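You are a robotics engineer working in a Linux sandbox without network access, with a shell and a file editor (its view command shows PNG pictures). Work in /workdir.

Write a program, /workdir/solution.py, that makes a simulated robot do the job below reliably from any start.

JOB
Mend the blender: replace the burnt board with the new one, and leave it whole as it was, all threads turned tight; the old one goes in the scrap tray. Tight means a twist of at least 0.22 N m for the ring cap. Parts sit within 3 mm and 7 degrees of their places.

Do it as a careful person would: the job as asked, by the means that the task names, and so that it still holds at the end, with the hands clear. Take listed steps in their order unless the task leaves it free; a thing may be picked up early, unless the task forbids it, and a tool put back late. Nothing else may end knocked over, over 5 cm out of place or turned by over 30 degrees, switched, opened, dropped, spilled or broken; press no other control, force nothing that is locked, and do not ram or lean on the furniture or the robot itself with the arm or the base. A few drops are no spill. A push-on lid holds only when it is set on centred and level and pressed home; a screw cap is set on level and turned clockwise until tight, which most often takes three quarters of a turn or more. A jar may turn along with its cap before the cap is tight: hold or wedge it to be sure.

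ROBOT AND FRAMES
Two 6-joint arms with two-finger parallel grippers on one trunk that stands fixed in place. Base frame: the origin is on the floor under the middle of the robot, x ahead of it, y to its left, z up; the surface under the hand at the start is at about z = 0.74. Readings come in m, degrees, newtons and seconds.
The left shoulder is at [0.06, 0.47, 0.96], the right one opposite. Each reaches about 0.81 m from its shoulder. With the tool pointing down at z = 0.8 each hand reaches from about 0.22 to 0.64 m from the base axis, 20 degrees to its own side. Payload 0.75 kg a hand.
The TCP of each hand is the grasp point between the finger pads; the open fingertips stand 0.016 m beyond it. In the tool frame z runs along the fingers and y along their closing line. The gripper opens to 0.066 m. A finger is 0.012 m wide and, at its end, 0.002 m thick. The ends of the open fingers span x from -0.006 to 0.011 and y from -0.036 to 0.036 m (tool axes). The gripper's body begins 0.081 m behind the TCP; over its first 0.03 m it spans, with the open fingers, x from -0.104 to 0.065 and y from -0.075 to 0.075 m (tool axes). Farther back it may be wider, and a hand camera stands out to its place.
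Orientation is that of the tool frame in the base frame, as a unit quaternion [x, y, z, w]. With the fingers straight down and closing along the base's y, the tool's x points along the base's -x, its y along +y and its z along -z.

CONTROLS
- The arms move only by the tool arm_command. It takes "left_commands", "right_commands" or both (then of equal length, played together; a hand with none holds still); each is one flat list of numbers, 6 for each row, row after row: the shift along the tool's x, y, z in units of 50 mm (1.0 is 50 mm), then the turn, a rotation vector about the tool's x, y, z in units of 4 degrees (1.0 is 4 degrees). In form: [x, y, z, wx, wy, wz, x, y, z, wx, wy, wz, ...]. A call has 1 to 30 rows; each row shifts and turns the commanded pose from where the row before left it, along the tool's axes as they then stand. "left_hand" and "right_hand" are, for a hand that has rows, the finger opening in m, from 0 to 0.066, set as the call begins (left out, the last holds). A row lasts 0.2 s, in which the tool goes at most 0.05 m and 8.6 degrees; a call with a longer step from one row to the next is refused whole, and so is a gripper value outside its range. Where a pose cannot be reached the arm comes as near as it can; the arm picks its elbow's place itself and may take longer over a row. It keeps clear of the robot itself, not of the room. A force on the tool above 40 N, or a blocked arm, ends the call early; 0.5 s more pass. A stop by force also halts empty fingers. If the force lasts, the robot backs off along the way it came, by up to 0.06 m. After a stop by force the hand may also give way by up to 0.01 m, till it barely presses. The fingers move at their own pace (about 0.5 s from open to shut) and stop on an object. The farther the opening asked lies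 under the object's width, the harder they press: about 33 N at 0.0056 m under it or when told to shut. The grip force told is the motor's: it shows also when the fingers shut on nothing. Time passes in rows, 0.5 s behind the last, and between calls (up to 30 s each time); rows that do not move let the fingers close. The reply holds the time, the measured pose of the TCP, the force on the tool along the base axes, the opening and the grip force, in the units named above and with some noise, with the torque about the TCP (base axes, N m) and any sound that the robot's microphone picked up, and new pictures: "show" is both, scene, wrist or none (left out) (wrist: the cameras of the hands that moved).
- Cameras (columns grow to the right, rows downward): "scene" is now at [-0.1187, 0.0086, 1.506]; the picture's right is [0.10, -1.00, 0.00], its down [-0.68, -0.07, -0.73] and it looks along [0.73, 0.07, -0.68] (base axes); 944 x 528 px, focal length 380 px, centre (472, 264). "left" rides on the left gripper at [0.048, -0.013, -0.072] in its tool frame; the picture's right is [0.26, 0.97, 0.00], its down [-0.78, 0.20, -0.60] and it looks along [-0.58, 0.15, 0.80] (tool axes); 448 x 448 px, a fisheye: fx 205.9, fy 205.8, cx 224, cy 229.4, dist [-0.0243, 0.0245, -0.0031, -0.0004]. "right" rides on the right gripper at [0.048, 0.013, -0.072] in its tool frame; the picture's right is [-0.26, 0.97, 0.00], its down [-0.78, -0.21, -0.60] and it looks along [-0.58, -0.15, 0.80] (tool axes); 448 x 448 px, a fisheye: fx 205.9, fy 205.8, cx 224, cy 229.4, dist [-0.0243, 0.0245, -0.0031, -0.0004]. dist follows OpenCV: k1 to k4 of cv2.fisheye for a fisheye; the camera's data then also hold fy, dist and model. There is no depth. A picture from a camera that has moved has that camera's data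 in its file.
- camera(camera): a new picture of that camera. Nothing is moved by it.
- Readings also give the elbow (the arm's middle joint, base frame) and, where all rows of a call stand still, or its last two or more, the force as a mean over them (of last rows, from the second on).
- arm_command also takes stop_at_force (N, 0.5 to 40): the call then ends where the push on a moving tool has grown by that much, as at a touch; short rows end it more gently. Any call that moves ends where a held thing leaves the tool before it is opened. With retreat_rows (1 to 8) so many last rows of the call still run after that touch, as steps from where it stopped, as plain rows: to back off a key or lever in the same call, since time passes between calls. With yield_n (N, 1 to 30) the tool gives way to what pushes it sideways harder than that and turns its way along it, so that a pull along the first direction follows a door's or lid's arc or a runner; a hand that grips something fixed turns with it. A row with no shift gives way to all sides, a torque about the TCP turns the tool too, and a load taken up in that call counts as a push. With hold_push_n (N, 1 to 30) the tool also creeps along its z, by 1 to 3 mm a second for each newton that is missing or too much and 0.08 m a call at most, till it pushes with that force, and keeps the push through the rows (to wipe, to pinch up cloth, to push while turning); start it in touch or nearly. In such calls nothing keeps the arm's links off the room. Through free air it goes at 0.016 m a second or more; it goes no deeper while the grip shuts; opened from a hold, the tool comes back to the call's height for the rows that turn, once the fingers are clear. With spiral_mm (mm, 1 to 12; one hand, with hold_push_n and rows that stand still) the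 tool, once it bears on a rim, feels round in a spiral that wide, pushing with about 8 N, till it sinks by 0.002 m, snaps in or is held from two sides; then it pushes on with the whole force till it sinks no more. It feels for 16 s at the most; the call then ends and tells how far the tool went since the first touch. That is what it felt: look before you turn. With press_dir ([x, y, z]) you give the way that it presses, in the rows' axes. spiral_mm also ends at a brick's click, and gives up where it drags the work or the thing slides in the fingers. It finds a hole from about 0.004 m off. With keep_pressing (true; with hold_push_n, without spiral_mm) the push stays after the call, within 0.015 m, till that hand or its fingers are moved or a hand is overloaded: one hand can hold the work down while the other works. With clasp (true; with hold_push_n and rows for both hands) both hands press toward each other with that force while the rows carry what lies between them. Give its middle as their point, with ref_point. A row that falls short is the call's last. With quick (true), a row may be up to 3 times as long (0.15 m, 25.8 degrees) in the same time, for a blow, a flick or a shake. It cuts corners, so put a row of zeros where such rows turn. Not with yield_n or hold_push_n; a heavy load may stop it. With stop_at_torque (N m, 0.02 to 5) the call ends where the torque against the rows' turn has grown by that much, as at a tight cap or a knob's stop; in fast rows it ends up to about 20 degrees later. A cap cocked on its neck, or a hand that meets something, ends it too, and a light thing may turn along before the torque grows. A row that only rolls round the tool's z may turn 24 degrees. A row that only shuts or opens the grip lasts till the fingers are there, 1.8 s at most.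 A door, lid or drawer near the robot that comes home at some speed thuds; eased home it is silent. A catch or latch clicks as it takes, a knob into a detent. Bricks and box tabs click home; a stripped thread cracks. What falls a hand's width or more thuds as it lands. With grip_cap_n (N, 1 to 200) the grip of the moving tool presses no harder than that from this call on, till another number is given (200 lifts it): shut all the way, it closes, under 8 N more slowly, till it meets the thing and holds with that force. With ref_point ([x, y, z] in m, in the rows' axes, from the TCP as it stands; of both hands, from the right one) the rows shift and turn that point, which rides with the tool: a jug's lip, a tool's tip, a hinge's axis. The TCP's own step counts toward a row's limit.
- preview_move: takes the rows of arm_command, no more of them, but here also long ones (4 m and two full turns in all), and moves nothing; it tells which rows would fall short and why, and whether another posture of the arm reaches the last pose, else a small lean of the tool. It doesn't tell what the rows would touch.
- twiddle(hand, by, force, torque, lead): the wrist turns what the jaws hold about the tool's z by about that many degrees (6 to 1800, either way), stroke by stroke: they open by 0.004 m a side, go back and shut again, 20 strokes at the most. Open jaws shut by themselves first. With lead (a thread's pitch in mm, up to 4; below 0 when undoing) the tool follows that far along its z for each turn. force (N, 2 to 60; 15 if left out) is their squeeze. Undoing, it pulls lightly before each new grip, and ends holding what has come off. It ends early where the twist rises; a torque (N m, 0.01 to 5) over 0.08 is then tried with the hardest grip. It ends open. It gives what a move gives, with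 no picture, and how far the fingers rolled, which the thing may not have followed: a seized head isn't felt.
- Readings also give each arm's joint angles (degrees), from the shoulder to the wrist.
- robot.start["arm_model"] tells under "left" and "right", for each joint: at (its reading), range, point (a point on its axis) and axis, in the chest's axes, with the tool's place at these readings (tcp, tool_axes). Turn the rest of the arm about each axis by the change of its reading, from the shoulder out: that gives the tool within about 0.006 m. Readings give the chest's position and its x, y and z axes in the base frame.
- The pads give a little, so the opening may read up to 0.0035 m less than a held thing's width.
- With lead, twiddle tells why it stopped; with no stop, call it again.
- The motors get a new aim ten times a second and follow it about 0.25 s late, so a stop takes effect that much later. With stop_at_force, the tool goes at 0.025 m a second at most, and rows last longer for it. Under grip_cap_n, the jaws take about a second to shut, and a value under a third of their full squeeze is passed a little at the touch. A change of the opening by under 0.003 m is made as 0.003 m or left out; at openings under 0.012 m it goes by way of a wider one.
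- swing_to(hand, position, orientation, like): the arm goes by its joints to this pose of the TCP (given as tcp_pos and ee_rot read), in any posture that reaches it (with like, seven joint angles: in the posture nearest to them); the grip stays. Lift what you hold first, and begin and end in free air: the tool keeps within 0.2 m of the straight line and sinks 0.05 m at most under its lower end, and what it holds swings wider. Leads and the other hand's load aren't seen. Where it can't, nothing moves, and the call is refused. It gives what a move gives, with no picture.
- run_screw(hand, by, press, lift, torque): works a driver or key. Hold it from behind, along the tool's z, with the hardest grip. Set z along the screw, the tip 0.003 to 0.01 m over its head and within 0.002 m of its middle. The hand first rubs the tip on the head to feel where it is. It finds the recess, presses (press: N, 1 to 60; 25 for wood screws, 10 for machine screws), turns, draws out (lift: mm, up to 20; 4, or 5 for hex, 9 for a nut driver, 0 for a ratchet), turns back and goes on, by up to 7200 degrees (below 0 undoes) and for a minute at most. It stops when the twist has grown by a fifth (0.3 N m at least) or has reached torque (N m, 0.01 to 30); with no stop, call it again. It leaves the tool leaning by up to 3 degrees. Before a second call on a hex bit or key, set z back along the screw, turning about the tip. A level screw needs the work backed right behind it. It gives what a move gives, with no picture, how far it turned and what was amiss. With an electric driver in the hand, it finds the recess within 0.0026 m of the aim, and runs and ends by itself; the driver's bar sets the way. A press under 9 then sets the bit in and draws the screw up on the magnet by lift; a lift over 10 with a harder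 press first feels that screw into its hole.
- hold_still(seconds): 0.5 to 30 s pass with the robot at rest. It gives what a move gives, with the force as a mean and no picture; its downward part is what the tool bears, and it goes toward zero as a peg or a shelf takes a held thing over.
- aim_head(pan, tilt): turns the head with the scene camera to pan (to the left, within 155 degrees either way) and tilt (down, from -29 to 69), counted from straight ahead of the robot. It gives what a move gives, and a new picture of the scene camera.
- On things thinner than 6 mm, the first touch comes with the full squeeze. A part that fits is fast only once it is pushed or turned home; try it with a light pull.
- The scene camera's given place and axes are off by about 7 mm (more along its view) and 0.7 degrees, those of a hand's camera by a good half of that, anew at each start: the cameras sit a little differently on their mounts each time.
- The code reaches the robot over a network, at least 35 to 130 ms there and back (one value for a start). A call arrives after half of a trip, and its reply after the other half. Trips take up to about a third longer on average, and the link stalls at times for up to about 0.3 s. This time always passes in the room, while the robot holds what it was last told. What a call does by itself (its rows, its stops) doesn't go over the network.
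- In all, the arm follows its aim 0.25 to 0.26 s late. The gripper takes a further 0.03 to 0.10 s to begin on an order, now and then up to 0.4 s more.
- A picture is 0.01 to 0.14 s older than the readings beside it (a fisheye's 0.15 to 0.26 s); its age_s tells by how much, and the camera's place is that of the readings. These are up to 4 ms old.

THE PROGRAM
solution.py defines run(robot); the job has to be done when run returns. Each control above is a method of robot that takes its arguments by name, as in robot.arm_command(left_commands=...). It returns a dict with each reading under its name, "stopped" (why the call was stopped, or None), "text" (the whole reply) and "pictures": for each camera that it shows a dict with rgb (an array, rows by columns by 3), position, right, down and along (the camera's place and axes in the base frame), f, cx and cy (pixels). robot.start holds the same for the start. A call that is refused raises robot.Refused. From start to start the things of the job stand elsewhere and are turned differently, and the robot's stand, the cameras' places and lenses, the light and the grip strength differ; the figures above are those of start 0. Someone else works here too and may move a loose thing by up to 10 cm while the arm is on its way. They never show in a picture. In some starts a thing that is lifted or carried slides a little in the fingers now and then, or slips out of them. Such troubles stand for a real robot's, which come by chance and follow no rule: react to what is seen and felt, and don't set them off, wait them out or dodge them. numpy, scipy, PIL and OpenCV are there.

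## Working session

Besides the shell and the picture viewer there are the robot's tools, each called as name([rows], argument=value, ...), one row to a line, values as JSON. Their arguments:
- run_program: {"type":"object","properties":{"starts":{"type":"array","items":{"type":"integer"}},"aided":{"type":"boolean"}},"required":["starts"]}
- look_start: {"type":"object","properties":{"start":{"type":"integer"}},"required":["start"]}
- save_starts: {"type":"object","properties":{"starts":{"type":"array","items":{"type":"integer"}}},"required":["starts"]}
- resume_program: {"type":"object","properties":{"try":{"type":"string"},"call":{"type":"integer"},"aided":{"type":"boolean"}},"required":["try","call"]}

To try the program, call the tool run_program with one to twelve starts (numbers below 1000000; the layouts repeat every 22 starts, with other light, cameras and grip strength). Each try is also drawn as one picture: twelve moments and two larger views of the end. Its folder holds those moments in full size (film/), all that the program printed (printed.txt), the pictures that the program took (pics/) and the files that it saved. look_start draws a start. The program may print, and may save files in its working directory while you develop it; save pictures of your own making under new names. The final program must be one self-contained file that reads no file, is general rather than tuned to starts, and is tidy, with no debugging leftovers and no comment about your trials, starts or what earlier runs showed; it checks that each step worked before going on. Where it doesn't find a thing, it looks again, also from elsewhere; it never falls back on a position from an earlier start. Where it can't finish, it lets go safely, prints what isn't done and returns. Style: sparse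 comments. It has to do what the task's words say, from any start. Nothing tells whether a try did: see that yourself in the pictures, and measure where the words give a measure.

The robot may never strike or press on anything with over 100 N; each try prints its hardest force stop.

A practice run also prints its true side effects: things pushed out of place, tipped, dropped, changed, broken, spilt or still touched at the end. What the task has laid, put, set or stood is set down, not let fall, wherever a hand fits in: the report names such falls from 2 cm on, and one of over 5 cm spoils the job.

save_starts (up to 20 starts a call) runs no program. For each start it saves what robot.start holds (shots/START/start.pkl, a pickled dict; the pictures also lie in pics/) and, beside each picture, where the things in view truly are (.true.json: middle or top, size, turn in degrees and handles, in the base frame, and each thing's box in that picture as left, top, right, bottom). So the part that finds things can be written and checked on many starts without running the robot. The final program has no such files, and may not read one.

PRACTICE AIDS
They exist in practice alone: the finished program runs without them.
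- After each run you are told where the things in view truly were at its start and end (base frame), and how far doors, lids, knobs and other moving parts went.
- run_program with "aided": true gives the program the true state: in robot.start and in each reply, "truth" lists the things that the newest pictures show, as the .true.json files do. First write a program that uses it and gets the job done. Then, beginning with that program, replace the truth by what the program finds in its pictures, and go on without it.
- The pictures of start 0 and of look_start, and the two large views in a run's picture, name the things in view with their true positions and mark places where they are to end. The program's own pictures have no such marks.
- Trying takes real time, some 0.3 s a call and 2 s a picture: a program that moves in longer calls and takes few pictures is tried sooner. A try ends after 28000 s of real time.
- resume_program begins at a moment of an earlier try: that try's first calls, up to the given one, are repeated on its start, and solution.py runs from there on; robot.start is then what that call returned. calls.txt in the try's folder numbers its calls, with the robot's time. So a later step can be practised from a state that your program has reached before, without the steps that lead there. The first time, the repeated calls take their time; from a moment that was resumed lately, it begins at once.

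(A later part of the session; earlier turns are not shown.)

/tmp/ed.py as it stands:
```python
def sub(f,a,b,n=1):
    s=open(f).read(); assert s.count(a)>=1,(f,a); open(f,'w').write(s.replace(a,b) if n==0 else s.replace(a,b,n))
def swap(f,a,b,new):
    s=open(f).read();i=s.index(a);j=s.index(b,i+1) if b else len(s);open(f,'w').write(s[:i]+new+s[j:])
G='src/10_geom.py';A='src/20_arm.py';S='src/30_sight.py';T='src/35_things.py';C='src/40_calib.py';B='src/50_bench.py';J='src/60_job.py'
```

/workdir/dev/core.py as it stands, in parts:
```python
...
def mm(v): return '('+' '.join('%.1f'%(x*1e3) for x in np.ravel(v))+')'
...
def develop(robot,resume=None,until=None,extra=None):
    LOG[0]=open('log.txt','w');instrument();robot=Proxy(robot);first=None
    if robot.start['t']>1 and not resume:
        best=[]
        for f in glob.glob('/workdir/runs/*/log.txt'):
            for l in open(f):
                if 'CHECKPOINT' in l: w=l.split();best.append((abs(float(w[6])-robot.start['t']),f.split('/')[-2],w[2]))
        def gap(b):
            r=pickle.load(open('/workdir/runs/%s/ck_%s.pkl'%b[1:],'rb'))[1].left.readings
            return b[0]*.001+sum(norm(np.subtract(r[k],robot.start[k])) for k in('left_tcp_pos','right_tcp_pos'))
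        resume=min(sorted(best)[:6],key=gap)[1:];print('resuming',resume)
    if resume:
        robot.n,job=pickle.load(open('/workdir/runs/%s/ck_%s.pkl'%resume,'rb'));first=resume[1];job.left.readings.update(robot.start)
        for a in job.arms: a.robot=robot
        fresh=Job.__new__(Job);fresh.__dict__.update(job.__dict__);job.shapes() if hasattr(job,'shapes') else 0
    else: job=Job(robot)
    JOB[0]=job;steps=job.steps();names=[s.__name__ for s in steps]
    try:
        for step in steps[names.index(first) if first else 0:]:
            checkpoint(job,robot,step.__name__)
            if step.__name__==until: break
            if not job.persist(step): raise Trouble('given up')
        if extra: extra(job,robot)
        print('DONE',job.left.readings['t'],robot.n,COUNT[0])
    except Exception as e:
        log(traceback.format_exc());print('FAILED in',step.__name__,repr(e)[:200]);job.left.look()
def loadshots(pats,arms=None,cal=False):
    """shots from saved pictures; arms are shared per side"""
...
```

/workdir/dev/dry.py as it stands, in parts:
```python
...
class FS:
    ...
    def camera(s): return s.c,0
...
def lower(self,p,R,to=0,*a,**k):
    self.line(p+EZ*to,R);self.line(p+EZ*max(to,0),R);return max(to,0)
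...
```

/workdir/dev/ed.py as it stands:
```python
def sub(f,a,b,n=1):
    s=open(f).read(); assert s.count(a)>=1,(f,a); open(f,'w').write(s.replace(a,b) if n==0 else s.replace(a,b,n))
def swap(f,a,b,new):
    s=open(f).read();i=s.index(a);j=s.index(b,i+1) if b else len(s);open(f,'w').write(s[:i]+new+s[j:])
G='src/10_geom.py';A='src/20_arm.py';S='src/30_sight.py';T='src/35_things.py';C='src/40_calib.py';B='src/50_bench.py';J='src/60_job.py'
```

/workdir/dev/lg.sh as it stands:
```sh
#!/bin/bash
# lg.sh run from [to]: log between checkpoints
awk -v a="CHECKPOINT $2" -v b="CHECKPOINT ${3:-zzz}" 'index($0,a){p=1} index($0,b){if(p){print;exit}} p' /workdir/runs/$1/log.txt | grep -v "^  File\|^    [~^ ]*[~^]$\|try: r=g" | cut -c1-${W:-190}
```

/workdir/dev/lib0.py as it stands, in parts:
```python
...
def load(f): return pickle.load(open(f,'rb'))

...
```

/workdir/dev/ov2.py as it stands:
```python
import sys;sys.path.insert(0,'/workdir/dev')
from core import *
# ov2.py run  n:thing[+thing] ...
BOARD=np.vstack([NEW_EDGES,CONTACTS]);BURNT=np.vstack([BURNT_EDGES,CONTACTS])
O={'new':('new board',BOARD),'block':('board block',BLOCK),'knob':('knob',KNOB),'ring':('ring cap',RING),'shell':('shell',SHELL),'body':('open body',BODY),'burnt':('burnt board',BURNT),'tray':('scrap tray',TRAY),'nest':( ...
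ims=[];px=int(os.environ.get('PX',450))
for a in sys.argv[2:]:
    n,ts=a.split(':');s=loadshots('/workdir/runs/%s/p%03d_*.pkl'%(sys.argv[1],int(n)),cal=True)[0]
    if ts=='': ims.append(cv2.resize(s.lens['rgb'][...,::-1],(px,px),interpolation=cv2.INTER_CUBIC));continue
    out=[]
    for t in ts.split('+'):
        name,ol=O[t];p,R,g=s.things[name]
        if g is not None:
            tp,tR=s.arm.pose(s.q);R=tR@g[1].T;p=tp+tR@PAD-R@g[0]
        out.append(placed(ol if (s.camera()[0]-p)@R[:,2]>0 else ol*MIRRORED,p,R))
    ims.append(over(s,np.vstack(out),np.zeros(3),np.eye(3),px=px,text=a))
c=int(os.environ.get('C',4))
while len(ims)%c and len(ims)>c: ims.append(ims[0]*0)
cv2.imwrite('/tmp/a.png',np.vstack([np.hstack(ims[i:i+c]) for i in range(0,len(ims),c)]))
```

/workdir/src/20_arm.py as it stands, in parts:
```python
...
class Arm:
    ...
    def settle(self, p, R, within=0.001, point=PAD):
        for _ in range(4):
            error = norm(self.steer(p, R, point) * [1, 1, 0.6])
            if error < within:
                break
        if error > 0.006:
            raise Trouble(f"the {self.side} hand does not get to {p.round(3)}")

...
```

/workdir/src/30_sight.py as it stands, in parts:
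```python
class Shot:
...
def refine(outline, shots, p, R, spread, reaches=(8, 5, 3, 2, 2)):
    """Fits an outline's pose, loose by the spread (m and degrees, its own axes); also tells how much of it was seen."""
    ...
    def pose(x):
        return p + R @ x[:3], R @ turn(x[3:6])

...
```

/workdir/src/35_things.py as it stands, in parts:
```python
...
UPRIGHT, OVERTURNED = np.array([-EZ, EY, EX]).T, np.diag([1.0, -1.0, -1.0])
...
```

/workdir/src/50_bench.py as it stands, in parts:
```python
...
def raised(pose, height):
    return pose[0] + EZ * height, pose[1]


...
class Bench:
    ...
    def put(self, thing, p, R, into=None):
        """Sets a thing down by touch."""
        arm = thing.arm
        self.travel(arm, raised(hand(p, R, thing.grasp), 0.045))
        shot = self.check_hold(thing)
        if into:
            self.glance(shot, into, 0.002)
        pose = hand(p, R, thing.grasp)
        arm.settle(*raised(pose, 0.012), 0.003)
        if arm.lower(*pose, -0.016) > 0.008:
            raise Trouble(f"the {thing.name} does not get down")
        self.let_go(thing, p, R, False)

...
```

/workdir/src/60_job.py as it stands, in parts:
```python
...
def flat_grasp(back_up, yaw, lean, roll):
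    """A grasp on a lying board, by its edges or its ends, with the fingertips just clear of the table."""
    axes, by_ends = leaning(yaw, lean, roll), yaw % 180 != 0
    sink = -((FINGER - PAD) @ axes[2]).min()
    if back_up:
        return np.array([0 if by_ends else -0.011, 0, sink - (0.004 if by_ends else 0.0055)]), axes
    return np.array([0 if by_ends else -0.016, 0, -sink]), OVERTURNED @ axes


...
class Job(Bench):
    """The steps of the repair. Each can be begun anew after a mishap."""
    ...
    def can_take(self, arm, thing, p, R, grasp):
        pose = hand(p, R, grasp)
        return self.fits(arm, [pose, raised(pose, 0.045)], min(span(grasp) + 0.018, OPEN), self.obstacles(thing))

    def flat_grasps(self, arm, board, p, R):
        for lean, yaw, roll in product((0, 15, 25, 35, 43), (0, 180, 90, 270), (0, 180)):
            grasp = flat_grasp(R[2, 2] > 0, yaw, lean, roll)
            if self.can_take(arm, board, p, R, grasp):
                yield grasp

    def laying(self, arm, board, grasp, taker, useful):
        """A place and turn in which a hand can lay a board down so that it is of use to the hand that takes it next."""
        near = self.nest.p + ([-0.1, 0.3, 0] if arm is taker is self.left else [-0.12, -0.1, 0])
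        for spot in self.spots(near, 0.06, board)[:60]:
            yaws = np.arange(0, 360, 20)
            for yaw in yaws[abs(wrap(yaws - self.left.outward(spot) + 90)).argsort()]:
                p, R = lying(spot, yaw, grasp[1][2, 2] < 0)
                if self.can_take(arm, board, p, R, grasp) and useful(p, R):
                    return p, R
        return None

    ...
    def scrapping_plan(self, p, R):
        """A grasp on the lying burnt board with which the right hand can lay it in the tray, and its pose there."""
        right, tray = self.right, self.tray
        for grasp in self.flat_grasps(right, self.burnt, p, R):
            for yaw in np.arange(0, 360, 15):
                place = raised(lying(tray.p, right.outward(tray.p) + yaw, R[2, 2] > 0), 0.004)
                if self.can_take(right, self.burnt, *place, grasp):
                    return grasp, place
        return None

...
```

```bash
cd /workdir; python - <<'E'
import sys; sys.path.insert(0,'dev')
from ed import *
sub(J,'''    """A grasp on a lying board, by its edges or its ends, with the fingertips just clear of the table."""''','''    """A grasp on a lying board, by its edges or its ends; for one that lies flat the fingertips touch the table."""''')
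sub(J,"return np.array([0 if by_ends else -0.016, 0, -sink]), OVERTURNED @ axes","return np.array([0 if by_ends else -0.016, 0, 0.0015 - sink]), OVERTURNED @ axes")
swap(J,"    def flat_grasps(","    def laying(","""    def flat_grasps(self, arm, board, p, R, yaws=(0, 180, 90, 270)):
        for yaw, lean, roll in sorted(product(yaws, (0, 15, 25, 35, 43), (0, 180)), key=lambda way: (way[0] % 180, way[1])):
            grasp = flat_grasp(R[2, 2] > 0, yaw, lean, roll)
            if self.can_take(arm, board, p, R, grasp):
                yield grasp

""")
sub(J,"for grasp in self.flat_grasps(right, self.burnt, p, R):","for grasp in self.flat_grasps(right, self.burnt, p, R, (0, 180)):")
sub(B,"if arm.lower(*pose, -0.016) > 0.008:","if arm.lower(*pose, -0.016) > 0.014:")
sub(B,"arm.settle(*raised(pose, 0.012), 0.003)\n        if arm.lower(*pose, -0.016)","arm.settle(*raised(pose, 0.016), 0.003)\n        if arm.lower(*pose, -0.016)")
sub('dev/core.py',"fresh=Job.__new__(Job);fresh.__dict__.update(job.__dict__);job.shapes() if hasattr(job,'shapes') else 0","""fresh=Job(type('R',(),dict(start=pickle.load(open('/workdir/shots/0/start.pkl','rb')))))
        for a,b in zip(job.things,fresh.things):
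            a.outline,a.rough,a.solid=b.outline,b.rough,b.solid
            for k,v in b.__dict__.items(): a.__dict__.setdefault(k,v)
        for k,v in fresh.__dict__.items(): job.__dict__.setdefault(k,v)""")
E
cat dev/dry.py; for n in 0 4 12 16; do timeout 280 python dev/dry.py $n | tail -3; done
```

```text
"""kinematic dry run of the planning with perfect vision"""
import sys; sys.path.insert(0,'/workdir/dev')
import core,json
from core import *
class Fake:
    Refused=RuntimeError
    def __init__(s,start):
        s.start=start;s.r=dict(start);s.q={h:np.radians(np.delete(start[h+'_joint angles'],2)) for h in('left','right')};s.t=0;s.n=0;s.cmd=dict(s.q)
    def out(s):
        for h,q in s.q.items(): s.r[h+'_joint angles']=np.insert(np.degrees(q),2,0);s.r[h+'_tcp_pos']=chain(h,q)[0]
        s.n+=1;s.r.update(left_wrist_force=[0,0,0],stopped=None,text='heard: snap',t=s.t);return dict(s.r)
def send(self,commands,still=2,**o):
    stops=[self.command,*commands];rows=[r for a,b in zip(stops,stops[1:]) for r in self.rows(a,b)]
    self.command=stops[-1];f=self.robot;f.q[self.side]=stops[-1];f.t+=.2*(len(rows)+still)+.6;self.readings.update(f.out());self.heard+='snap'
def swing(self,q): send(self,[q])
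core.lag=lambda s,q:np.zeros((2,6));Arm.send=send;Arm.swing=swing
def grip(self,w,force=200):
    if w==0:
        j=JOB[0];pad=self.pose()[0]+self.pose()[1]@PAD
        f=sys._getframe(1)
        while f.f_code.co_name=='wrapper': f=f.f_back
        w=f.f_locals.get('width',.056 if self.side=='right' else .052)-.001
    self.robot.r[self.side+'_grip_width']=self.readings[self.side+'_grip_width']=w;return w
Arm.grip=grip
class FS:
    def __init__(s,a): s.c=a.pose()[0]+a.pose()[1]@a.eye[0]
    def camera(s): return s.c,0
    def project(s,p): return p
    def sample(s,p): return p*0
def look(self): COUNT[0]+=1;return FS(self)
Arm.look=look
def survey(self):
    for arm in self.arms: arm.swing(arm.solve(*self.home(arm)))
    for arm in self.arms: self.look_around(arm)
    B,K,N,ky,ny=self.case;self.nest.p=at_height(B,NEST_TOP)
    for part, top in ((self.body, BODY_TOP), (self.shell, SHELL_TOP), (self.ring, RING_TOP), (self.knob, KNOB_TOP)): part.p,part.R=at_height(B,top),np.eye(3)
    self.block.p,self.block.R=at_height(K,BLOCK_TOP),about(EZ,ky);self.tray.p=at_height(B+[.04,-.3,0],TRAY_TOP);self.board.p,self.board.R=lying(N,ny,True)
    if N[2]>.748: self.board.p,self.board.R=at_height(N,.754),about(EZ,ny)@about(EY,-11)
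    self.cloud=np.array([[self.foot+.5*(z-.74),B[1]+y,z,.015] for y in np.arange(-.4,.03,.03) for z in np.arange(.77,1,.03)])
    bare=(CELLS[...,0]>B[0]-.22)&(CELLS[...,1]<B[1]+.58)&~((CELLS[...,0]>self.foot)&(CELLS[...,1]<B[1]+.03))
    self.room = cv2.distanceTransform(np.pad(np.uint8(bare), 1), cv2.DIST_L2, 5)[1:-1, 1:-1] * CELL
Job.survey=survey;core.refine=lambda o,s,p,R,*a,**k:(1,p,R)
def inspect(self,arm,thing,*a,**k):
    self.retire(*[o for o in self.arms if o is not arm]);v=self.vantages(arm,thing)
    for pose in v: self.travel(arm,pose);arm.grip(OPEN);arm.look()
    if not v: raise RuntimeError('no vantage '+thing.name+arm.side)
    if thing in self.seats and thing.p[2]>.9 and self.left.robot.turned>0: thing.p=self.seats[thing][0]
    return True
Job.inspect=inspect;Job.glance=lambda *a,**k:None
def check(self,thing,shot=None): thing.arm.look();thing.follow()
Job.check_hold=check
def lower(self,p,R,to=0,*a,**k):
    self.line(p+EZ*to,R);self.line(p+EZ*max(to,0),R);return max(to,0)
Arm.lower=lower
_wind=Job.wind
def wind(self,grasp,a,b,**k):
    _wind(self,grasp,a,b,**k);self.left.robot.turned+=(a-b)*(self.left.read('grip_width')<.06)
    self.left.robot.r['left_wrist_torque']=self.left.readings['left_wrist_torque']=np.array([0,0,.5*(self.left.robot.turned>0)])
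Job.wind=wind
def case(n):
    T={t['name']:t for t in json.load(open(f'/workdir/shots/{n}/pics/000_scene.true.json'))['things'] if 'centre' in t}
    for c in('left','right'): T.update({t['name']:t for t in json.load(open(f'/workdir/shots/{n}/pics/000_{c}.true.json'))['things'] if 'centre' in t})
    B=np.array(T['top knob']['centre']);b=T.get('new board') or dict(centre={7:[.534,.157,.744]}[n],yaw=0)
    return B,(np.array([.681,.345,0]) if n==4 else B+[.06,.2,0]),np.array(b['centre']),-12.5*(n==4),(b['yaw']+90)
def dry(c,foot,verbose=False):
    robot=Fake(pickle.load(open('/workdir/shots/0/start.pkl','rb')));robot.turned=0;job=JOB[0]=Job(robot);job.case=c;job.foot=foot;t=time.time();msg='ok'
    for step in job.steps():
        log('==',step.__name__)
        try: step()
        except Exception as e: msg=step.__name__+' '+repr(e);log(traceback.format_exc());break
    return '%s calls %d t %.0f pics %d cpu %.0f'%(msg,robot.n,robot.t,COUNT[0],time.time()-t)
if __name__=='__main__':
    LOG[0]=open('/tmp/dry.txt','w');instrument()
    for n in map(int,sys.argv[1:]):
        c=case(n);COUNT[0]=0;log('######',n);print(n,c[0][:2],c[2][:2],c[4],dry(c,max(c[0][0]+.13,c[2][0]+.06 if c[2][1]<c[0][1]+.06 else 0)),flush=True)
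0 [0.42 0.07] [ 0.519 -0.025] 126.0 ok calls 543 t 1423 pics 100 cpu 13
4 [0.52 0.17] [0.637 0.351] -24.0 ok calls 550 t 1388 pics 101 cpu 10
12 [0.42 0.22] [0.395 0.411] 203.0 ok calls 515 t 1350 pics 94 cpu 10
16 [0.42 0.17] [0.612 0.379] -36.0 ok calls 515 t 1367 pics 94 cpu 10
```

resume_program(try="055_start4", call=485, aided=true)

```text
start 4: the program ran to its end; ended at 1377 s after 206 calls; force stops 0; side effects: rw board is still touched; picture: runs/056_start4/film.png
truly, at the start (base frame, m): new board middle [0.637, 0.351, 0.75], turned -114.0 degrees; handle shell middle [0.52, 0.17, 0.903], turned -90.0 degrees; ring cap middle [0.52, 0.17, 0.947], turned -90.0 degrees; top knob middle [0.52, 0.17, 0.96], turned -90.0 degrees; scrap tray top [0.56, -0.13, 0.744], turned -90.0 degrees; blender body middle [0.52, 0.17, 0.854], turned -90.0 degrees
truly, at the end (base frame, m): new board middle [0.506, 0.169, 0.921], turned -87.0 degrees; handle shell middle [0.487, 0.488, 0.777], turned -49.0 degrees; top knob middle [0.517, 0.578, 0.746], turned -44.0 degrees; burnt board middle [0.565, -0.126, 0.749], turned -116.0 degrees; scrap tray top [0.56, -0.13, 0.744], turned -90.0 degrees; blender body middle [0.52, 0.17, 0.854], turned -87.0 degrees; board block middle [0.654, 0.348, 0.748], turned -104.0 degrees; leaflet middle [0.778, 0.064, 0.873], turned -85.0 degrees; scrap tray middle [0.56, -0.13, 0.757], turned -90.0 degrees
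resuming ('055_start4', 'scrap_burnt')
fit_board: the left arm cannot reach [0.515 0.172 0.957]
fit_board: the left arm cannot reach [0.523 0.173 0.946]
fit_board: the left arm cannot reach [0.515 0.171 0.95 ]
fit_board: the left arm cannot reach [0.515 0.171 0.95 ]
fit_board: the left arm cannot reach [0.515 0.171 0.95 ]
FAILED in fit_board Trouble('given up')
```

```bash
cd /workdir; W=190 bash dev/lg.sh 056_start4 fit_board | grep -v "search\|pic \|  line" | grep -B75 -A8 -m1 Traceback
```

```text
== CHECKPOINT fit_board call 558 t 1141.2 real 458 cpu 5
find open body
  inspect open body (525.1 172.5 873.2)[yaw 3.5 z [-0.  -0.1 89.9]] TRUE [0.52, 0.17, 0.854] yaw -87.0 tilt 0 z [0.746, 0.963]
    travel -> r (330.5 -542.5 1080.0) err (3.0 -0.2 -1.2) q [-14. -16. 104.  -3.  94.  -1.]
    travel -> l (513.9 179.6 942.1) err (0.8 2.2 15.7) q [32. 26. 74.  1. 65. -1.]
    grip -> l (0.066,) 0.0658 0.0N
    travel -> l (512.2 169.6 942.1) err (-0.6 1.1 9.6) q [ 38.  31.  67. -11.  72.  52.]
    refine 0.84 moved (-1.3 -0.4 -0.2) [-0.1  0.2 -2.5]
  inspect -> True open body (524.8 172.1 873.0)[yaw 3.5 z [-0.1 -0.1 89.8]] TRUE [0.52, 0.17, 0.854] yaw -87.0 tilt 0 z [0.746, 0.963]
find -> <core.Arm object at 0x7f54f6281a90> open body (524.8 172.1 873.0)[yaw 3.5 z [-0.1 -0.1 89.8]] TRUE [0.52, 0.17, 0.854] yaw -87.0 tilt 0 z [0.746, 0.963]
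find board block
  inspect board block (684.5 347.1 757.1)[yaw -13.1 z [-0.2 -0.2 89.7]] TRUE [0.681, 0.345, 0.748] yaw -104.0 tilt 0 z [0.74, 0.757]
    travel -> l (665.3 329.0 864.0) err (2.0 -1.9 14.7) q [ 17.  58.  31. -11.  82.  -9.]
    grip -> l (0.066,) 0.0658 0.0N
    travel -> l (671.4 366.8 864.6) err (-0.4 -0.8 -1.4) q [  6.  58.  34.  12.  80. -52.]
    refine 0.79 moved (2.5 -0.4 0.4) [-0.1  0.1 -1.6]
  inspect -> True board block (685.0 346.7 757.5)[yaw -13.6 z [-0.1 -0.1 89.9]] TRUE [0.681, 0.345, 0.748] yaw -104.0 tilt 0 z [0.74, 0.757]
find -> <core.Arm object at 0x7f54f6281a90> board block (685.0 346.7 757.5)[yaw -13.6 z [-0.1 -0.1 89.9]] TRUE [0.681, 0.345, 0.748] yaw -104.0 tilt 0 z [0.74, 0.757]
take new board (685.0 346.7 772.5)[yaw 166.4 z [-89.9   0.1   0.1]] TRUE [0.685, 0.344, 0.771] yaw 76.0 tilt 1 z [0.745, 0.797]
  travel -> l (674.6 349.0 832.4) err (1.2 0.8 15.2) q [ 10.  41.  96.  -6. -20.   4.]
  grip -> l (0.048,) 0.0479 0.0N
  glance board block (685.0 346.7 757.5)[yaw -13.6 z [-0.1 -0.1 89.9]] TRUE [0.681, 0.345, 0.748] yaw -104.0 tilt 0 z [0.74, 0.757]
    refine 0.76 moved (-0.2 0.2 -0.3) [-0.1 -0.1 -0. ]
  glance -> None board block (684.8 346.9 757.2)[yaw -13.6 z [ 0.  -0.2 89.8]] TRUE [0.681, 0.345, 0.748] yaw -104.0 tilt 0 z [0.74, 0.757]
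  lower (674.4 349.2 792.1)
  lower -> (0.6)
  grip -> l (0,) 0.0291 27.3N
take -> None new board (684.8 346.9 772.2)[yaw 166.4 z [-89.9   0.1   0.1]] TRUE [0.685, 0.343, 0.771] yaw 76.0 tilt 2 z [0.745, 0.798]
line -> l (649.2 353.2 795.3) err (0.5 -1.8 2.0) F [9.4, -2.4, -6.5] Tz 0.05
let_go new board grasp (-12.8 1.3 2.3)
  grip -> l (0.0451,) 0.0451 0.2N
let_go -> None new board (660.3 351.7 772.2)[yaw 166.4 z [-89.8   0.2  -0. ]] TRUE [0.662, 0.346, 0.771] yaw 76.0 tilt 2 z [0.745, 0.797]
find board block
  inspect board block (660.3 351.7 757.2)[yaw -13.6 z [ 0.  -0.2 89.8]] TRUE [0.658, 0.347, 0.748] yaw -104.0 tilt 0 z [0.74, 0.757]
    travel -> l (641.1 333.6 864.1) err (1.1 1.7 9.4) q [ 17.  48.  51. -12.  72.  -7.]
    grip -> l (0.066,) 0.0661 0.1N
    travel -> l (647.1 371.4 864.8) err (1.8 -0.5 8.1) q [  6.  49.  51.  13.  72. -54.]
    refine 0.80 moved (1.2 -0.8 -0.0) [-0.1  0.1 -2.4]
  inspect -> True board block (661.5 349.0 757.2)[yaw -14.4 z [-0.1 -0.1 89.9]] TRUE [0.658, 0.347, 0.748] yaw -104.0 tilt 0 z [0.74, 0.757]
find -> <core.Arm object at 0x7f54f6281a90> board block (661.5 349.0 757.2)[yaw -14.4 z [-0.1 -0.1 89.9]] TRUE [0.658, 0.347, 0.748] yaw -104.0 tilt 0 z [0.74, 0.757]
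take new board (661.5 349.0 772.2)[yaw 165.6 z [-89.9   0.1   0.1]] TRUE [0.662, 0.346, 0.771] yaw 76.0 tilt 2 z [0.745, 0.797]
  travel -> l (664.4 348.3 843.1) err (1.4 0.7 13.4) q [11. 58. 34.  1. 79. -4.]
  grip -> l (0.048,) 0.0479 0.1N
  glance board block (661.5 349.0 757.2)[yaw -14.4 z [-0.1 -0.1 89.9]] TRUE [0.658, 0.347, 0.748] yaw -104.0 tilt 0 z [0.74, 0.757]
    refine 0.76 moved (0.2 0.0 0.2) [-0.  -0.   0.2]
  glance -> None board block (661.7 349.0 757.4)[yaw -14.2 z [-0.1 -0.1 89.9]] TRUE [0.658, 0.347, 0.748] yaw -104.0 tilt 0 z [0.74, 0.757]
  lower (664.7 348.3 803.3)
  lower -> (0.8)
  grip -> l (0,) 0.0288 26.7N
take -> None new board (661.7 349.0 772.4)[yaw 165.6 z [-89.9   0.1   0.1]] TRUE [0.663, 0.346, 0.771] yaw 76.0 tilt 2 z [0.745, 0.797]
line -> l (663.7 348.4 839.5) err (-1.7 0.1 -2.7) F [1.5, 0.0, -5.1] Tz -0.01
check_hold new board grasp (-20.2 0.1 -0.0)
  refine 0.92 moved (1.4 -0.2 -0.7) [ 0.1 -4.   0.1]
  refine 0.92 moved (4.7 -1.1 -1.1) [0.1 5.9 0.1]
  refine 0.92 moved (-2.0 0.7 -1.0) [  0.1 -14.    0.1]
check_hold ->  new board (657.4 349.5 797.9)[yaw 165.4 z [-84.9   0.3   5.1]] TRUE [0.657, 0.346, 0.798] yaw 76.0 tilt 3 z [0.771, 0.824] grasp (-20.8 0.1 2.8)
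travel -> l (475.7 169.3 956.9) err (-1.4 0.7 -11.2) q [  33.   43.   47.    8.  102. -144.]
Traceback (most recent call last):
core.Trouble: the left arm cannot reach [0.515 0.172 0.957]

line -> l (474.3 170.0 956.9) err (0.8 -0.3 -0.3) F [-13.4, 10.1, -3.9] Tz -0.02
line -> l (475.7 169.3 956.9) err (0.2 0.4 0.4) F [15.9, -10.8, 2.6] Tz -0.01
```

View /workdir/runs/056_start4/film.png

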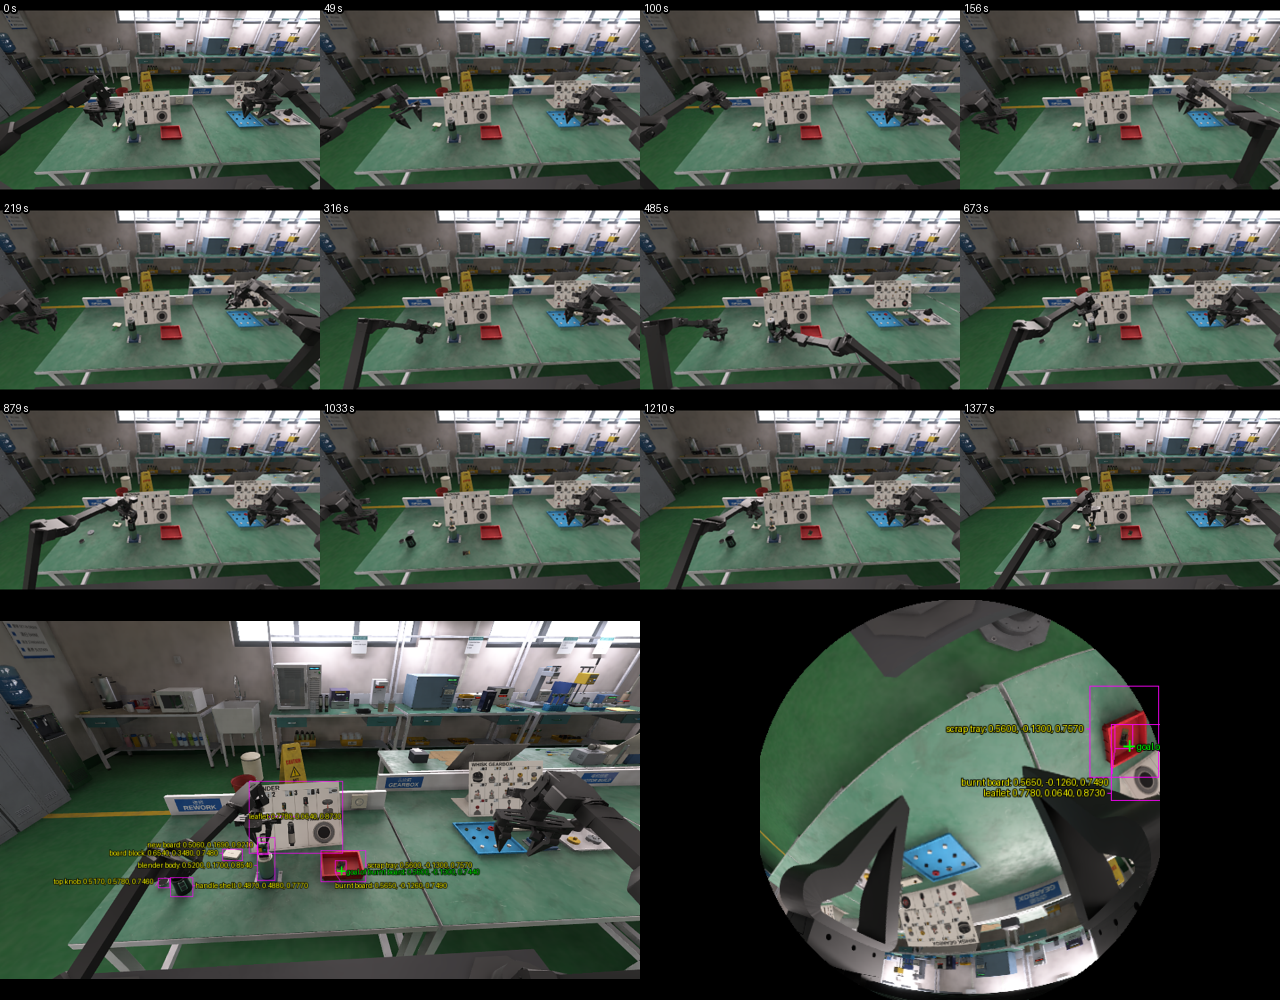

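```bash
cd /workdir; W=170 bash dev/lg.sh 056_start4 fit_board | grep -v "search\|pic \|  line\|refine\|travel\|grip" | awk '/Traceback/{n++} n>=1' | head -70
```

```text
Traceback (most recent call last):
core.Trouble: the left arm cannot reach [0.515 0.172 0.957]

line -> l (474.3 170.0 956.9) err (0.8 -0.3 -0.3) F [-13.4, 10.1, -3.9] Tz -0.02
line -> l (475.7 169.3 956.9) err (0.2 0.4 0.4) F [15.9, -10.8, 2.6] Tz -0.01
line -> r (333.1 -542.7 1080.2) err (0.1 -0.1 0.1) F [-0.9, 0.7, -1.8] Tz 0.00
line -> r (330.5 -542.5 1080.0) err (0.9 0.6 1.3) F [8.3, -2.1, 3.3] Tz 0.08
line -> l (660.1 349.3 840.2) err (1.5 0.1 4.4) F [2.0, -0.7, 3.2] Tz -0.01
line -> l (660.1 349.3 840.2) err (-1.0 0.5 -1.6) F [-16.8, 3.1, -0.5] Tz -0.02
check_hold new board grasp (-20.8 0.1 2.8)
check_hold ->  new board (659.5 349.4 806.1)[yaw 166.1 z [-89.6   0.4  -0. ]] TRUE [0.66, 0.346, 0.805] yaw 76.0 tilt 2 z [0.779, 0.831] grasp (-20.1 0.2 2.2)
glance board block (661.7 349.0 757.4)[yaw -14.2 z [-0.1 -0.1 89.9]] TRUE [0.657, 0.347, 0.748] yaw -104.0 tilt 0 z [0.74, 0.757]
glance -> None board block (660.5 349.2 757.6)[yaw -14.2 z [-0.1 -0.1 89.9]] TRUE [0.657, 0.347, 0.748] yaw -104.0 tilt 0 z [0.74, 0.757]
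line -> l (659.6 349.2 828.7) err (-1.2 -0.1 -1.1) F [-15.1, 3.7, 1.9] Tz 0.03
check_hold new board grasp (-20.1 0.2 2.2)
check_hold ->  new board (659.8 349.2 795.6)[yaw 166.0 z [-89.5   0.2   0.4]] TRUE [0.66, 0.346, 0.795] yaw 76.0 tilt 1 z [0.769, 0.821] grasp (-20.4 0.3 2.4)
glance board block (660.5 349.2 757.6)[yaw -14.2 z [-0.1 -0.1 89.9]] TRUE [0.657, 0.347, 0.748] yaw -104.0 tilt 0 z [0.74, 0.757]
glance -> None board block (660.3 349.2 757.7)[yaw -14.2 z [-0.  -0.1 89.9]] TRUE [0.657, 0.347, 0.748] yaw -104.0 tilt 0 z [0.74, 0.757]
seat new board grasp (-20.4 0.3 2.4)
  lower (659.1 349.2 805.0)
  lower -> (10.6)
  check_hold new board grasp (-20.4 0.3 2.4)
  check_hold ->  new board (654.3 350.4 787.0)[yaw 165.6 z [-87.7   0.3   2.3]] TRUE [0.654, 0.347, 0.786] yaw 76.0 tilt 1 z [0.76, 0.812] grasp (-20.3 0.2 2.3)
  glance board block (660.3 349.2 757.4)[yaw -14.2 z [-0.  -0.1 89.9]] TRUE [0.657, 0.347, 0.748] yaw -104.0 tilt 0 z [0.74, 0.757]
  glance -> None board block (660.5 349.3 757.4)[yaw -14.1 z [-0.1 -0.1 89.9]] TRUE [0.657, 0.347, 0.748] yaw -104.0 tilt 0 z [0.74, 0.757]
  lower (658.7 349.8 804.7)
  lower -> (-1.1)
seat -> None new board (654.3 350.4 787.0)[yaw 165.6 z [-87.7   0.3   2.3]] TRUE [0.661, 0.347, 0.771] yaw 76.0 tilt 1 z [0.745, 0.797] grasp (-20.3 0.2 2.3)
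let_go new board grasp (-20.3 0.2 2.3)
let_go -> None new board (660.5 349.3 772.4)[yaw 165.9 z [-89.9   0.1   0.1]] TRUE [0.661, 0.347, 0.771] yaw 76.0 tilt 2 z [0.745, 0.797]
find open body
  inspect open body (524.8 172.1 873.0)[yaw 3.5 z [-0.1 -0.1 89.8]] TRUE [0.52, 0.17, 0.854] yaw -87.0 tilt 0 z [0.746, 0.963]
  inspect -> True open body (524.4 172.3 873.5)[yaw 3.6 z [-0.2  0.  89.8]] TRUE [0.52, 0.17, 0.854] yaw -87.0 tilt 0 z [0.746, 0.963]
find -> <core.Arm object at 0x7f54f6281a90> open body (524.4 172.3 873.5)[yaw 3.6 z [-0.2  0.  89.8]] TRUE [0.52, 0.17, 0.854] yaw -87.0 tilt 0 z [0.746, 0.963]
find board block
  inspect board block (660.5 349.3 757.4)[yaw -14.1 z [-0.1 -0.1 89.9]] TRUE [0.657, 0.347, 0.748] yaw -104.0 tilt 0 z [0.74, 0.757]
  inspect -> True board block (660.3 349.5 757.1)[yaw -14.1 z [-0.1 -0.1 89.9]] TRUE [0.657, 0.347, 0.748] yaw -104.0 tilt 0 z [0.74, 0.757]
find -> <core.Arm object at 0x7f54f6281a90> board block (660.3 349.5 757.1)[yaw -14.1 z [-0.1 -0.1 89.9]] TRUE [0.657, 0.347, 0.748] yaw -104.0 tilt 0 z [0.74, 0.757]
take new board (660.3 349.5 772.1)[yaw 165.9 z [-89.9   0.1   0.1]] TRUE [0.661, 0.347, 0.771] yaw 76.0 tilt 2 z [0.745, 0.797]
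  glance board block (660.3 349.5 757.1)[yaw -14.1 z [-0.1 -0.1 89.9]] TRUE [0.657, 0.347, 0.748] yaw -104.0 tilt 0 z [0.74, 0.757]
  glance -> None board block (660.1 349.5 757.2)[yaw -13.9 z [-0.1 -0.1 89.9]] TRUE [0.657, 0.347, 0.748] yaw -104.0 tilt 0 z [0.74, 0.757]
  lower (663.0 348.8 803.1)
  lower -> (-2.5)
take -> None new board (660.1 349.5 772.2)[yaw 165.9 z [-89.9   0.1   0.1]] TRUE [0.66, 0.347, 0.772] yaw 76.0 tilt 2 z [0.745, 0.798]
line -> l (661.1 349.8 838.6) err (-0.8 0.1 -0.4) F [6.5, -0.6, -4.6] Tz 0.02
check_hold new board grasp (-19.6 -0.6 1.3)
check_hold ->  new board (659.7 350.7 810.4)[yaw 166.1 z [-85.8  -0.3   4.2]] TRUE [0.659, 0.348, 0.809] yaw 76.0 tilt 3 z [0.783, 0.836] grasp (-18.8 0.0 2.9)
line -> l (514.1 171.6 955.3) err (0.4 -0.3 -0.7) F [-10.4, 5.9, -2.3] Tz 0.04
check_hold new board grasp (-18.8 0.0 2.9)
check_hold ->  new board (513.5 171.4 913.5)[yaw 4.1 z [-88.5   0.6  -1.4]] TRUE [0.505, 0.169, 0.912] yaw -87.0 tilt 2 z [0.886, 0.938] grasp (-18.5 -0.1 2.4)
glance open body (524.4 172.3 873.5)[yaw 3.6 z [-0.2  0.  89.8]] TRUE [0.52, 0.17, 0.854] yaw -87.0 tilt 0 z [0.746, 0.963]
glance -> None open body (527.8 173.7 872.9)[yaw 4.4 z [-0.2 -0.1 89.8]] TRUE [0.52, 0.17, 0.854] yaw -87.0 tilt 0 z [0.746, 0.963]
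seat new board grasp (-18.5 -0.1 2.4)
Traceback (most recent call last):
core.Trouble: the left arm cannot reach [0.523 0.173 0.946]

Traceback (most recent call last):
```

```bash
cd /workdir; W=170 bash dev/lg.sh 056_start4 fit_board | grep -B8 -A4 "glance open body" | cut -c1-150; ls runs/056_start4/*.pkl | tail -22 | xargs -n1 basename | tr '\n' ' '
```

```text
travel -> l (475.1 169.2 955.4) err (1.3 0.0 -11.2) q [  33.   43.   47.    7.  101. -143.]
line -> l (514.1 171.6 955.3) err (0.4 -0.3 -0.7) F [-10.4, 5.9, -2.3] Tz 0.04
check_hold new board grasp (-18.8 0.0 2.9)
  pic 28
  refine 0.75 moved (0.4 0.1 0.3) [-0.5  0.4 -0. ]
  refine 0.39 moved (-3.1 -0.3 -5.8) [ 2.7 -2.4  2.7]
  refine 0.41 moved (4.5 0.4 3.9) [-0.6 -3.2 -1. ]
check_hold ->  new board (513.5 171.4 913.5)[yaw 4.1 z [-88.5   0.6  -1.4]] TRUE [0.505, 0.169, 0.912] yaw -87.0 tilt 2 z [0.886, 0.938] grasp (-18.5 
glance open body (524.4 172.3 873.5)[yaw 3.6 z [-0.2  0.  89.8]] TRUE [0.52, 0.17, 0.854] yaw -87.0 tilt 0 z [0.746, 0.963]
  refine 0.35 moved (3.4 1.5 -0.6) [-0.1 -0.   0.8]
glance -> None open body (527.8 173.7 872.9)[yaw 4.4 z [-0.2 -0.1 89.8]] TRUE [0.52, 0.17, 0.854] yaw -87.0 tilt 0 z [0.746, 0.963]
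seat new board grasp (-18.5 -0.1 2.4)
Traceback (most recent call last):
p008_right_inspect-burnt.pkl p009_right_inspect-burnt.pkl p010_left_inspect-open.pkl p011_left_inspect-open.pkl p012_left_inspect-board.pkl p013_left_inspect-board.pkl p014_left_take-new.pkl p015_left_inspect-board.pkl p016_left_inspect-board.pkl p017_left_take-new.pkl p018_left_checkhold-new.pkl p019_left_checkhold-new.pkl p020_left_checkhold-new.pkl p021_left_checkhold-new.pkl p022_left_inspect-open.pkl p023_left_inspect-open.pkl p024_left_inspect-board.pkl p025_left_inspect-board.pkl p026_left_take-new.pkl p027_left_checkhold-new.pkl p028_left_checkhold-new.pkl p029_left_develop.pkl 
```

```bash
cd /workdir; sed -i "s/name,ol=O\[t\];p,R,g=s.things\[name\]/name,ol=O[t];p,R,g=s.things[name]\n        if t=='body': ol=open_body((s.camera()[0]-p)@R)/" dev/ov2.py; PX=660 C=2 python dev/ov2.py 056_start4 28: 28:body 29:body 23:body
```

```text
(no output)
```

View /tmp/a.png

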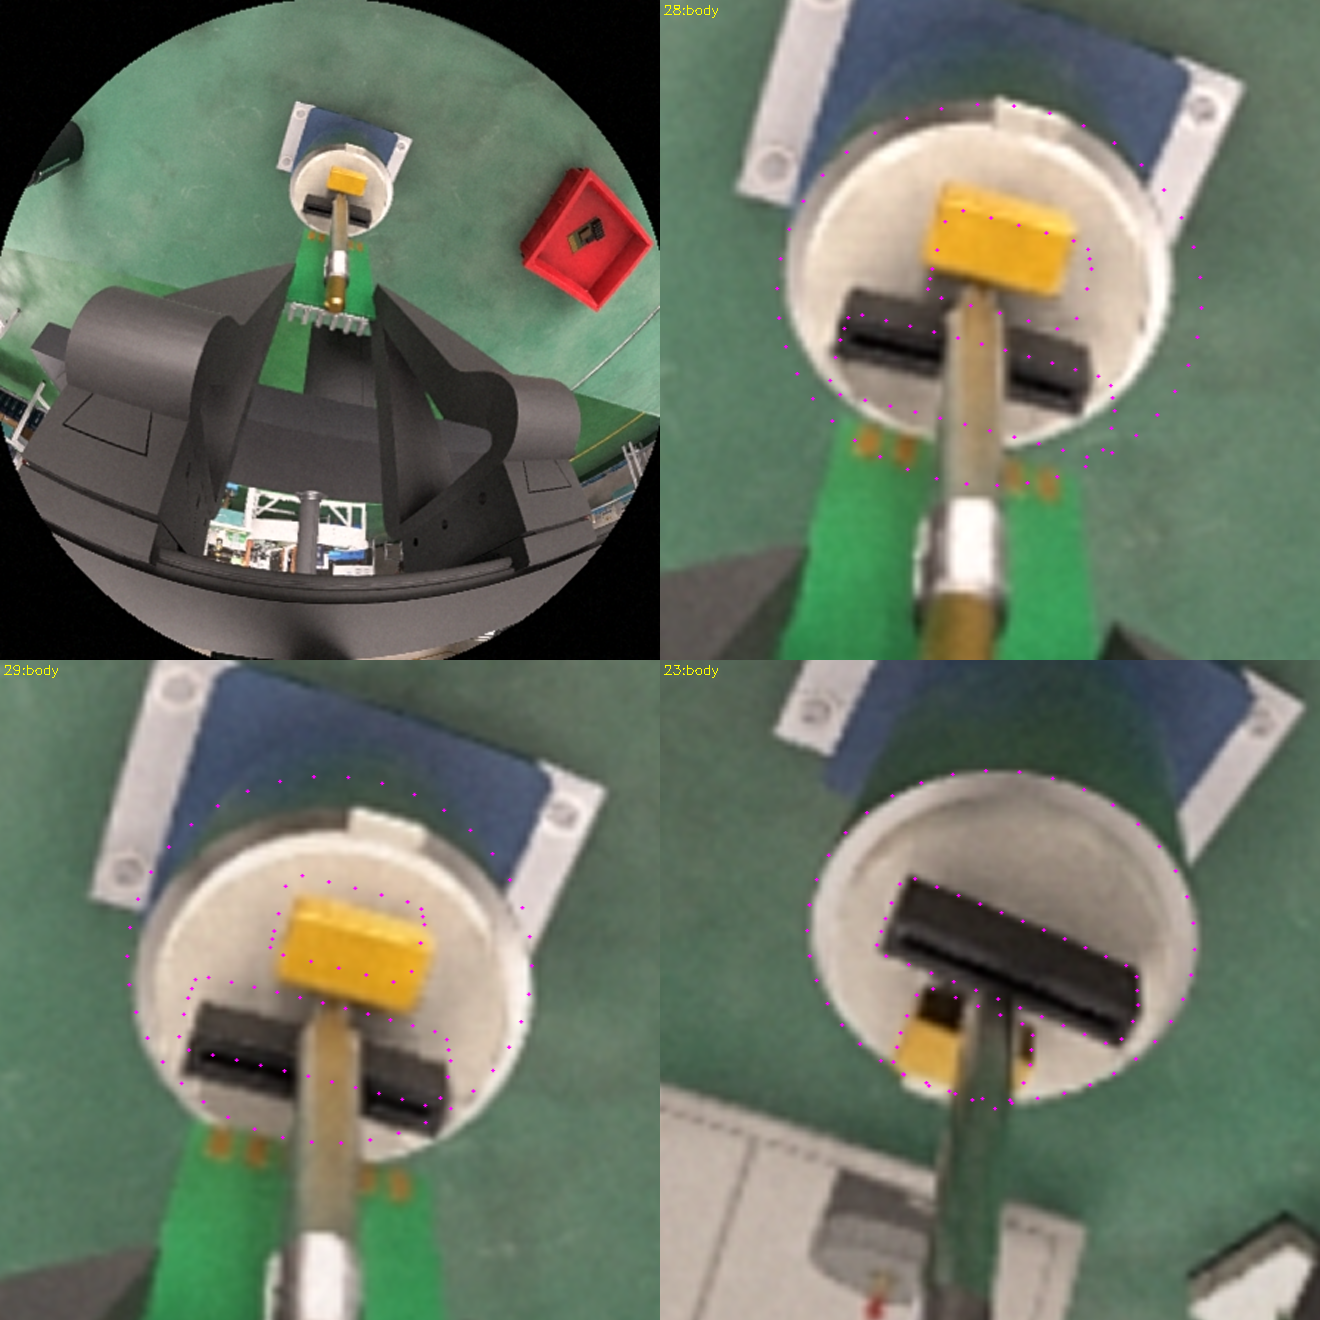

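```bash
cd /workdir; python - <<'E'
import sys;sys.path.insert(0,'/workdir/dev')
from core import *
for n in (28,29):
    f=glob.glob('runs/056_start4/p%03d*'%n)[0];d=pickle.load(open(f,'rb'));s=loadshots(f,cal=True)[0];r=d['read']
    print(n,r['t'],r['left_tcp_pos'],r['left_joint angles'],r['left_wrist_force'],d['pic'].get('age_s'),mm(s.arm.pose()[0]),mm(s.camera()[0]),[t['centre'] for t in d['truth'] if t['name']=='new board'],d['things']['open body'][0])
    p,R,_=d['things']['open body']
    for sh in ([0,0,0],[.005,0,0],[-.005,0,0],[0,.005,0],[0,-.005,0],[0,0,-.01]):
        a=refine(open_body,[s],p+sh,R,np.array([.006,.006,.01,.4,.4,2]),(10,8,5,3,2,2));print('   %.2f'%a[0],mm(a[1]))
print(np.degrees(s.arm.offset),s.arm.shift)
E
tail -32 runs/056_start4/log.txt | grep -v "^ *File\|\^\^" | cut -c1-150; grep -n "line -> l (51[0-9]\|line -> l (52" runs/056_start4/log.txt | tail; tail -8 runs/056_start4/calls.txt | cut -c1-200
```

```text
28 1376.1 [0.5104, 0.1723, 0.9442] [31.1, 58.5, 0.0, 17.4, 7.1, 115.1, -144.4] [9.9, -6.8, -0.2] 0.236 (515.2 171.1 944.0) (578.7 187.1 1011.0) [[0.505, 0.169, 0.912]] [0.5244 0.1723 0.8735]
   0.85 (521.8 173.4 857.7)
   0.85 (521.8 173.4 857.8)
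   0.42 (518.7 173.3 862.2)
   0.85 (521.8 173.5 857.7)
   0.36 (522.7 170.7 859.3)
   0.85 (521.7 173.4 857.5)
29 1377.4 [0.511, 0.1721, 0.9533] [31.1, 58.6, 0.0, 15.3, 7.1, 116.2, -144.4] [0.2, -1.9, 1.2] 0.245 (515.8 170.9 953.2) (578.4 187.3 1021.0) [[0.506, 0.169, 0.921]] [0.5278 0.1737 0.8729]
   0.83 (523.7 171.9 872.3)
   0.83 (523.7 171.9 872.4)
   0.83 (523.6 171.9 872.2)
   0.83 (523.6 171.9 872.2)
   0.83 (523.7 171.9 872.3)
   0.83 (523.6 171.8 872.1)
[ 0.      0.0302  0.28   -0.54   -1.5343  1.0146] [0.     0.     0.0025]
    raise Trouble(f"the {self.side} arm cannot reach {p.round(3)}")
core.Trouble: the left arm cannot reach [0.515 0.171 0.95 ]

Traceback (most recent call last):
core.Trouble: the left arm cannot reach [0.515 0.171 0.95 ]

Traceback (most recent call last):
core.Trouble: given up

pic 29
364:line -> l (514.1 171.6 955.3) err (0.4 -0.3 -0.7) F [-10.4, 5.9, -2.3] Tz 0.04
684 1360.1 s arm_command
685 1361.3 s arm_command
686 1368.2 s arm_command
687 1371.6 s arm_command
688 1372.4 s swing_to
689 1375.0 s arm_command
690 1376.1 s arm_command
691 1377.4 s arm_command
```

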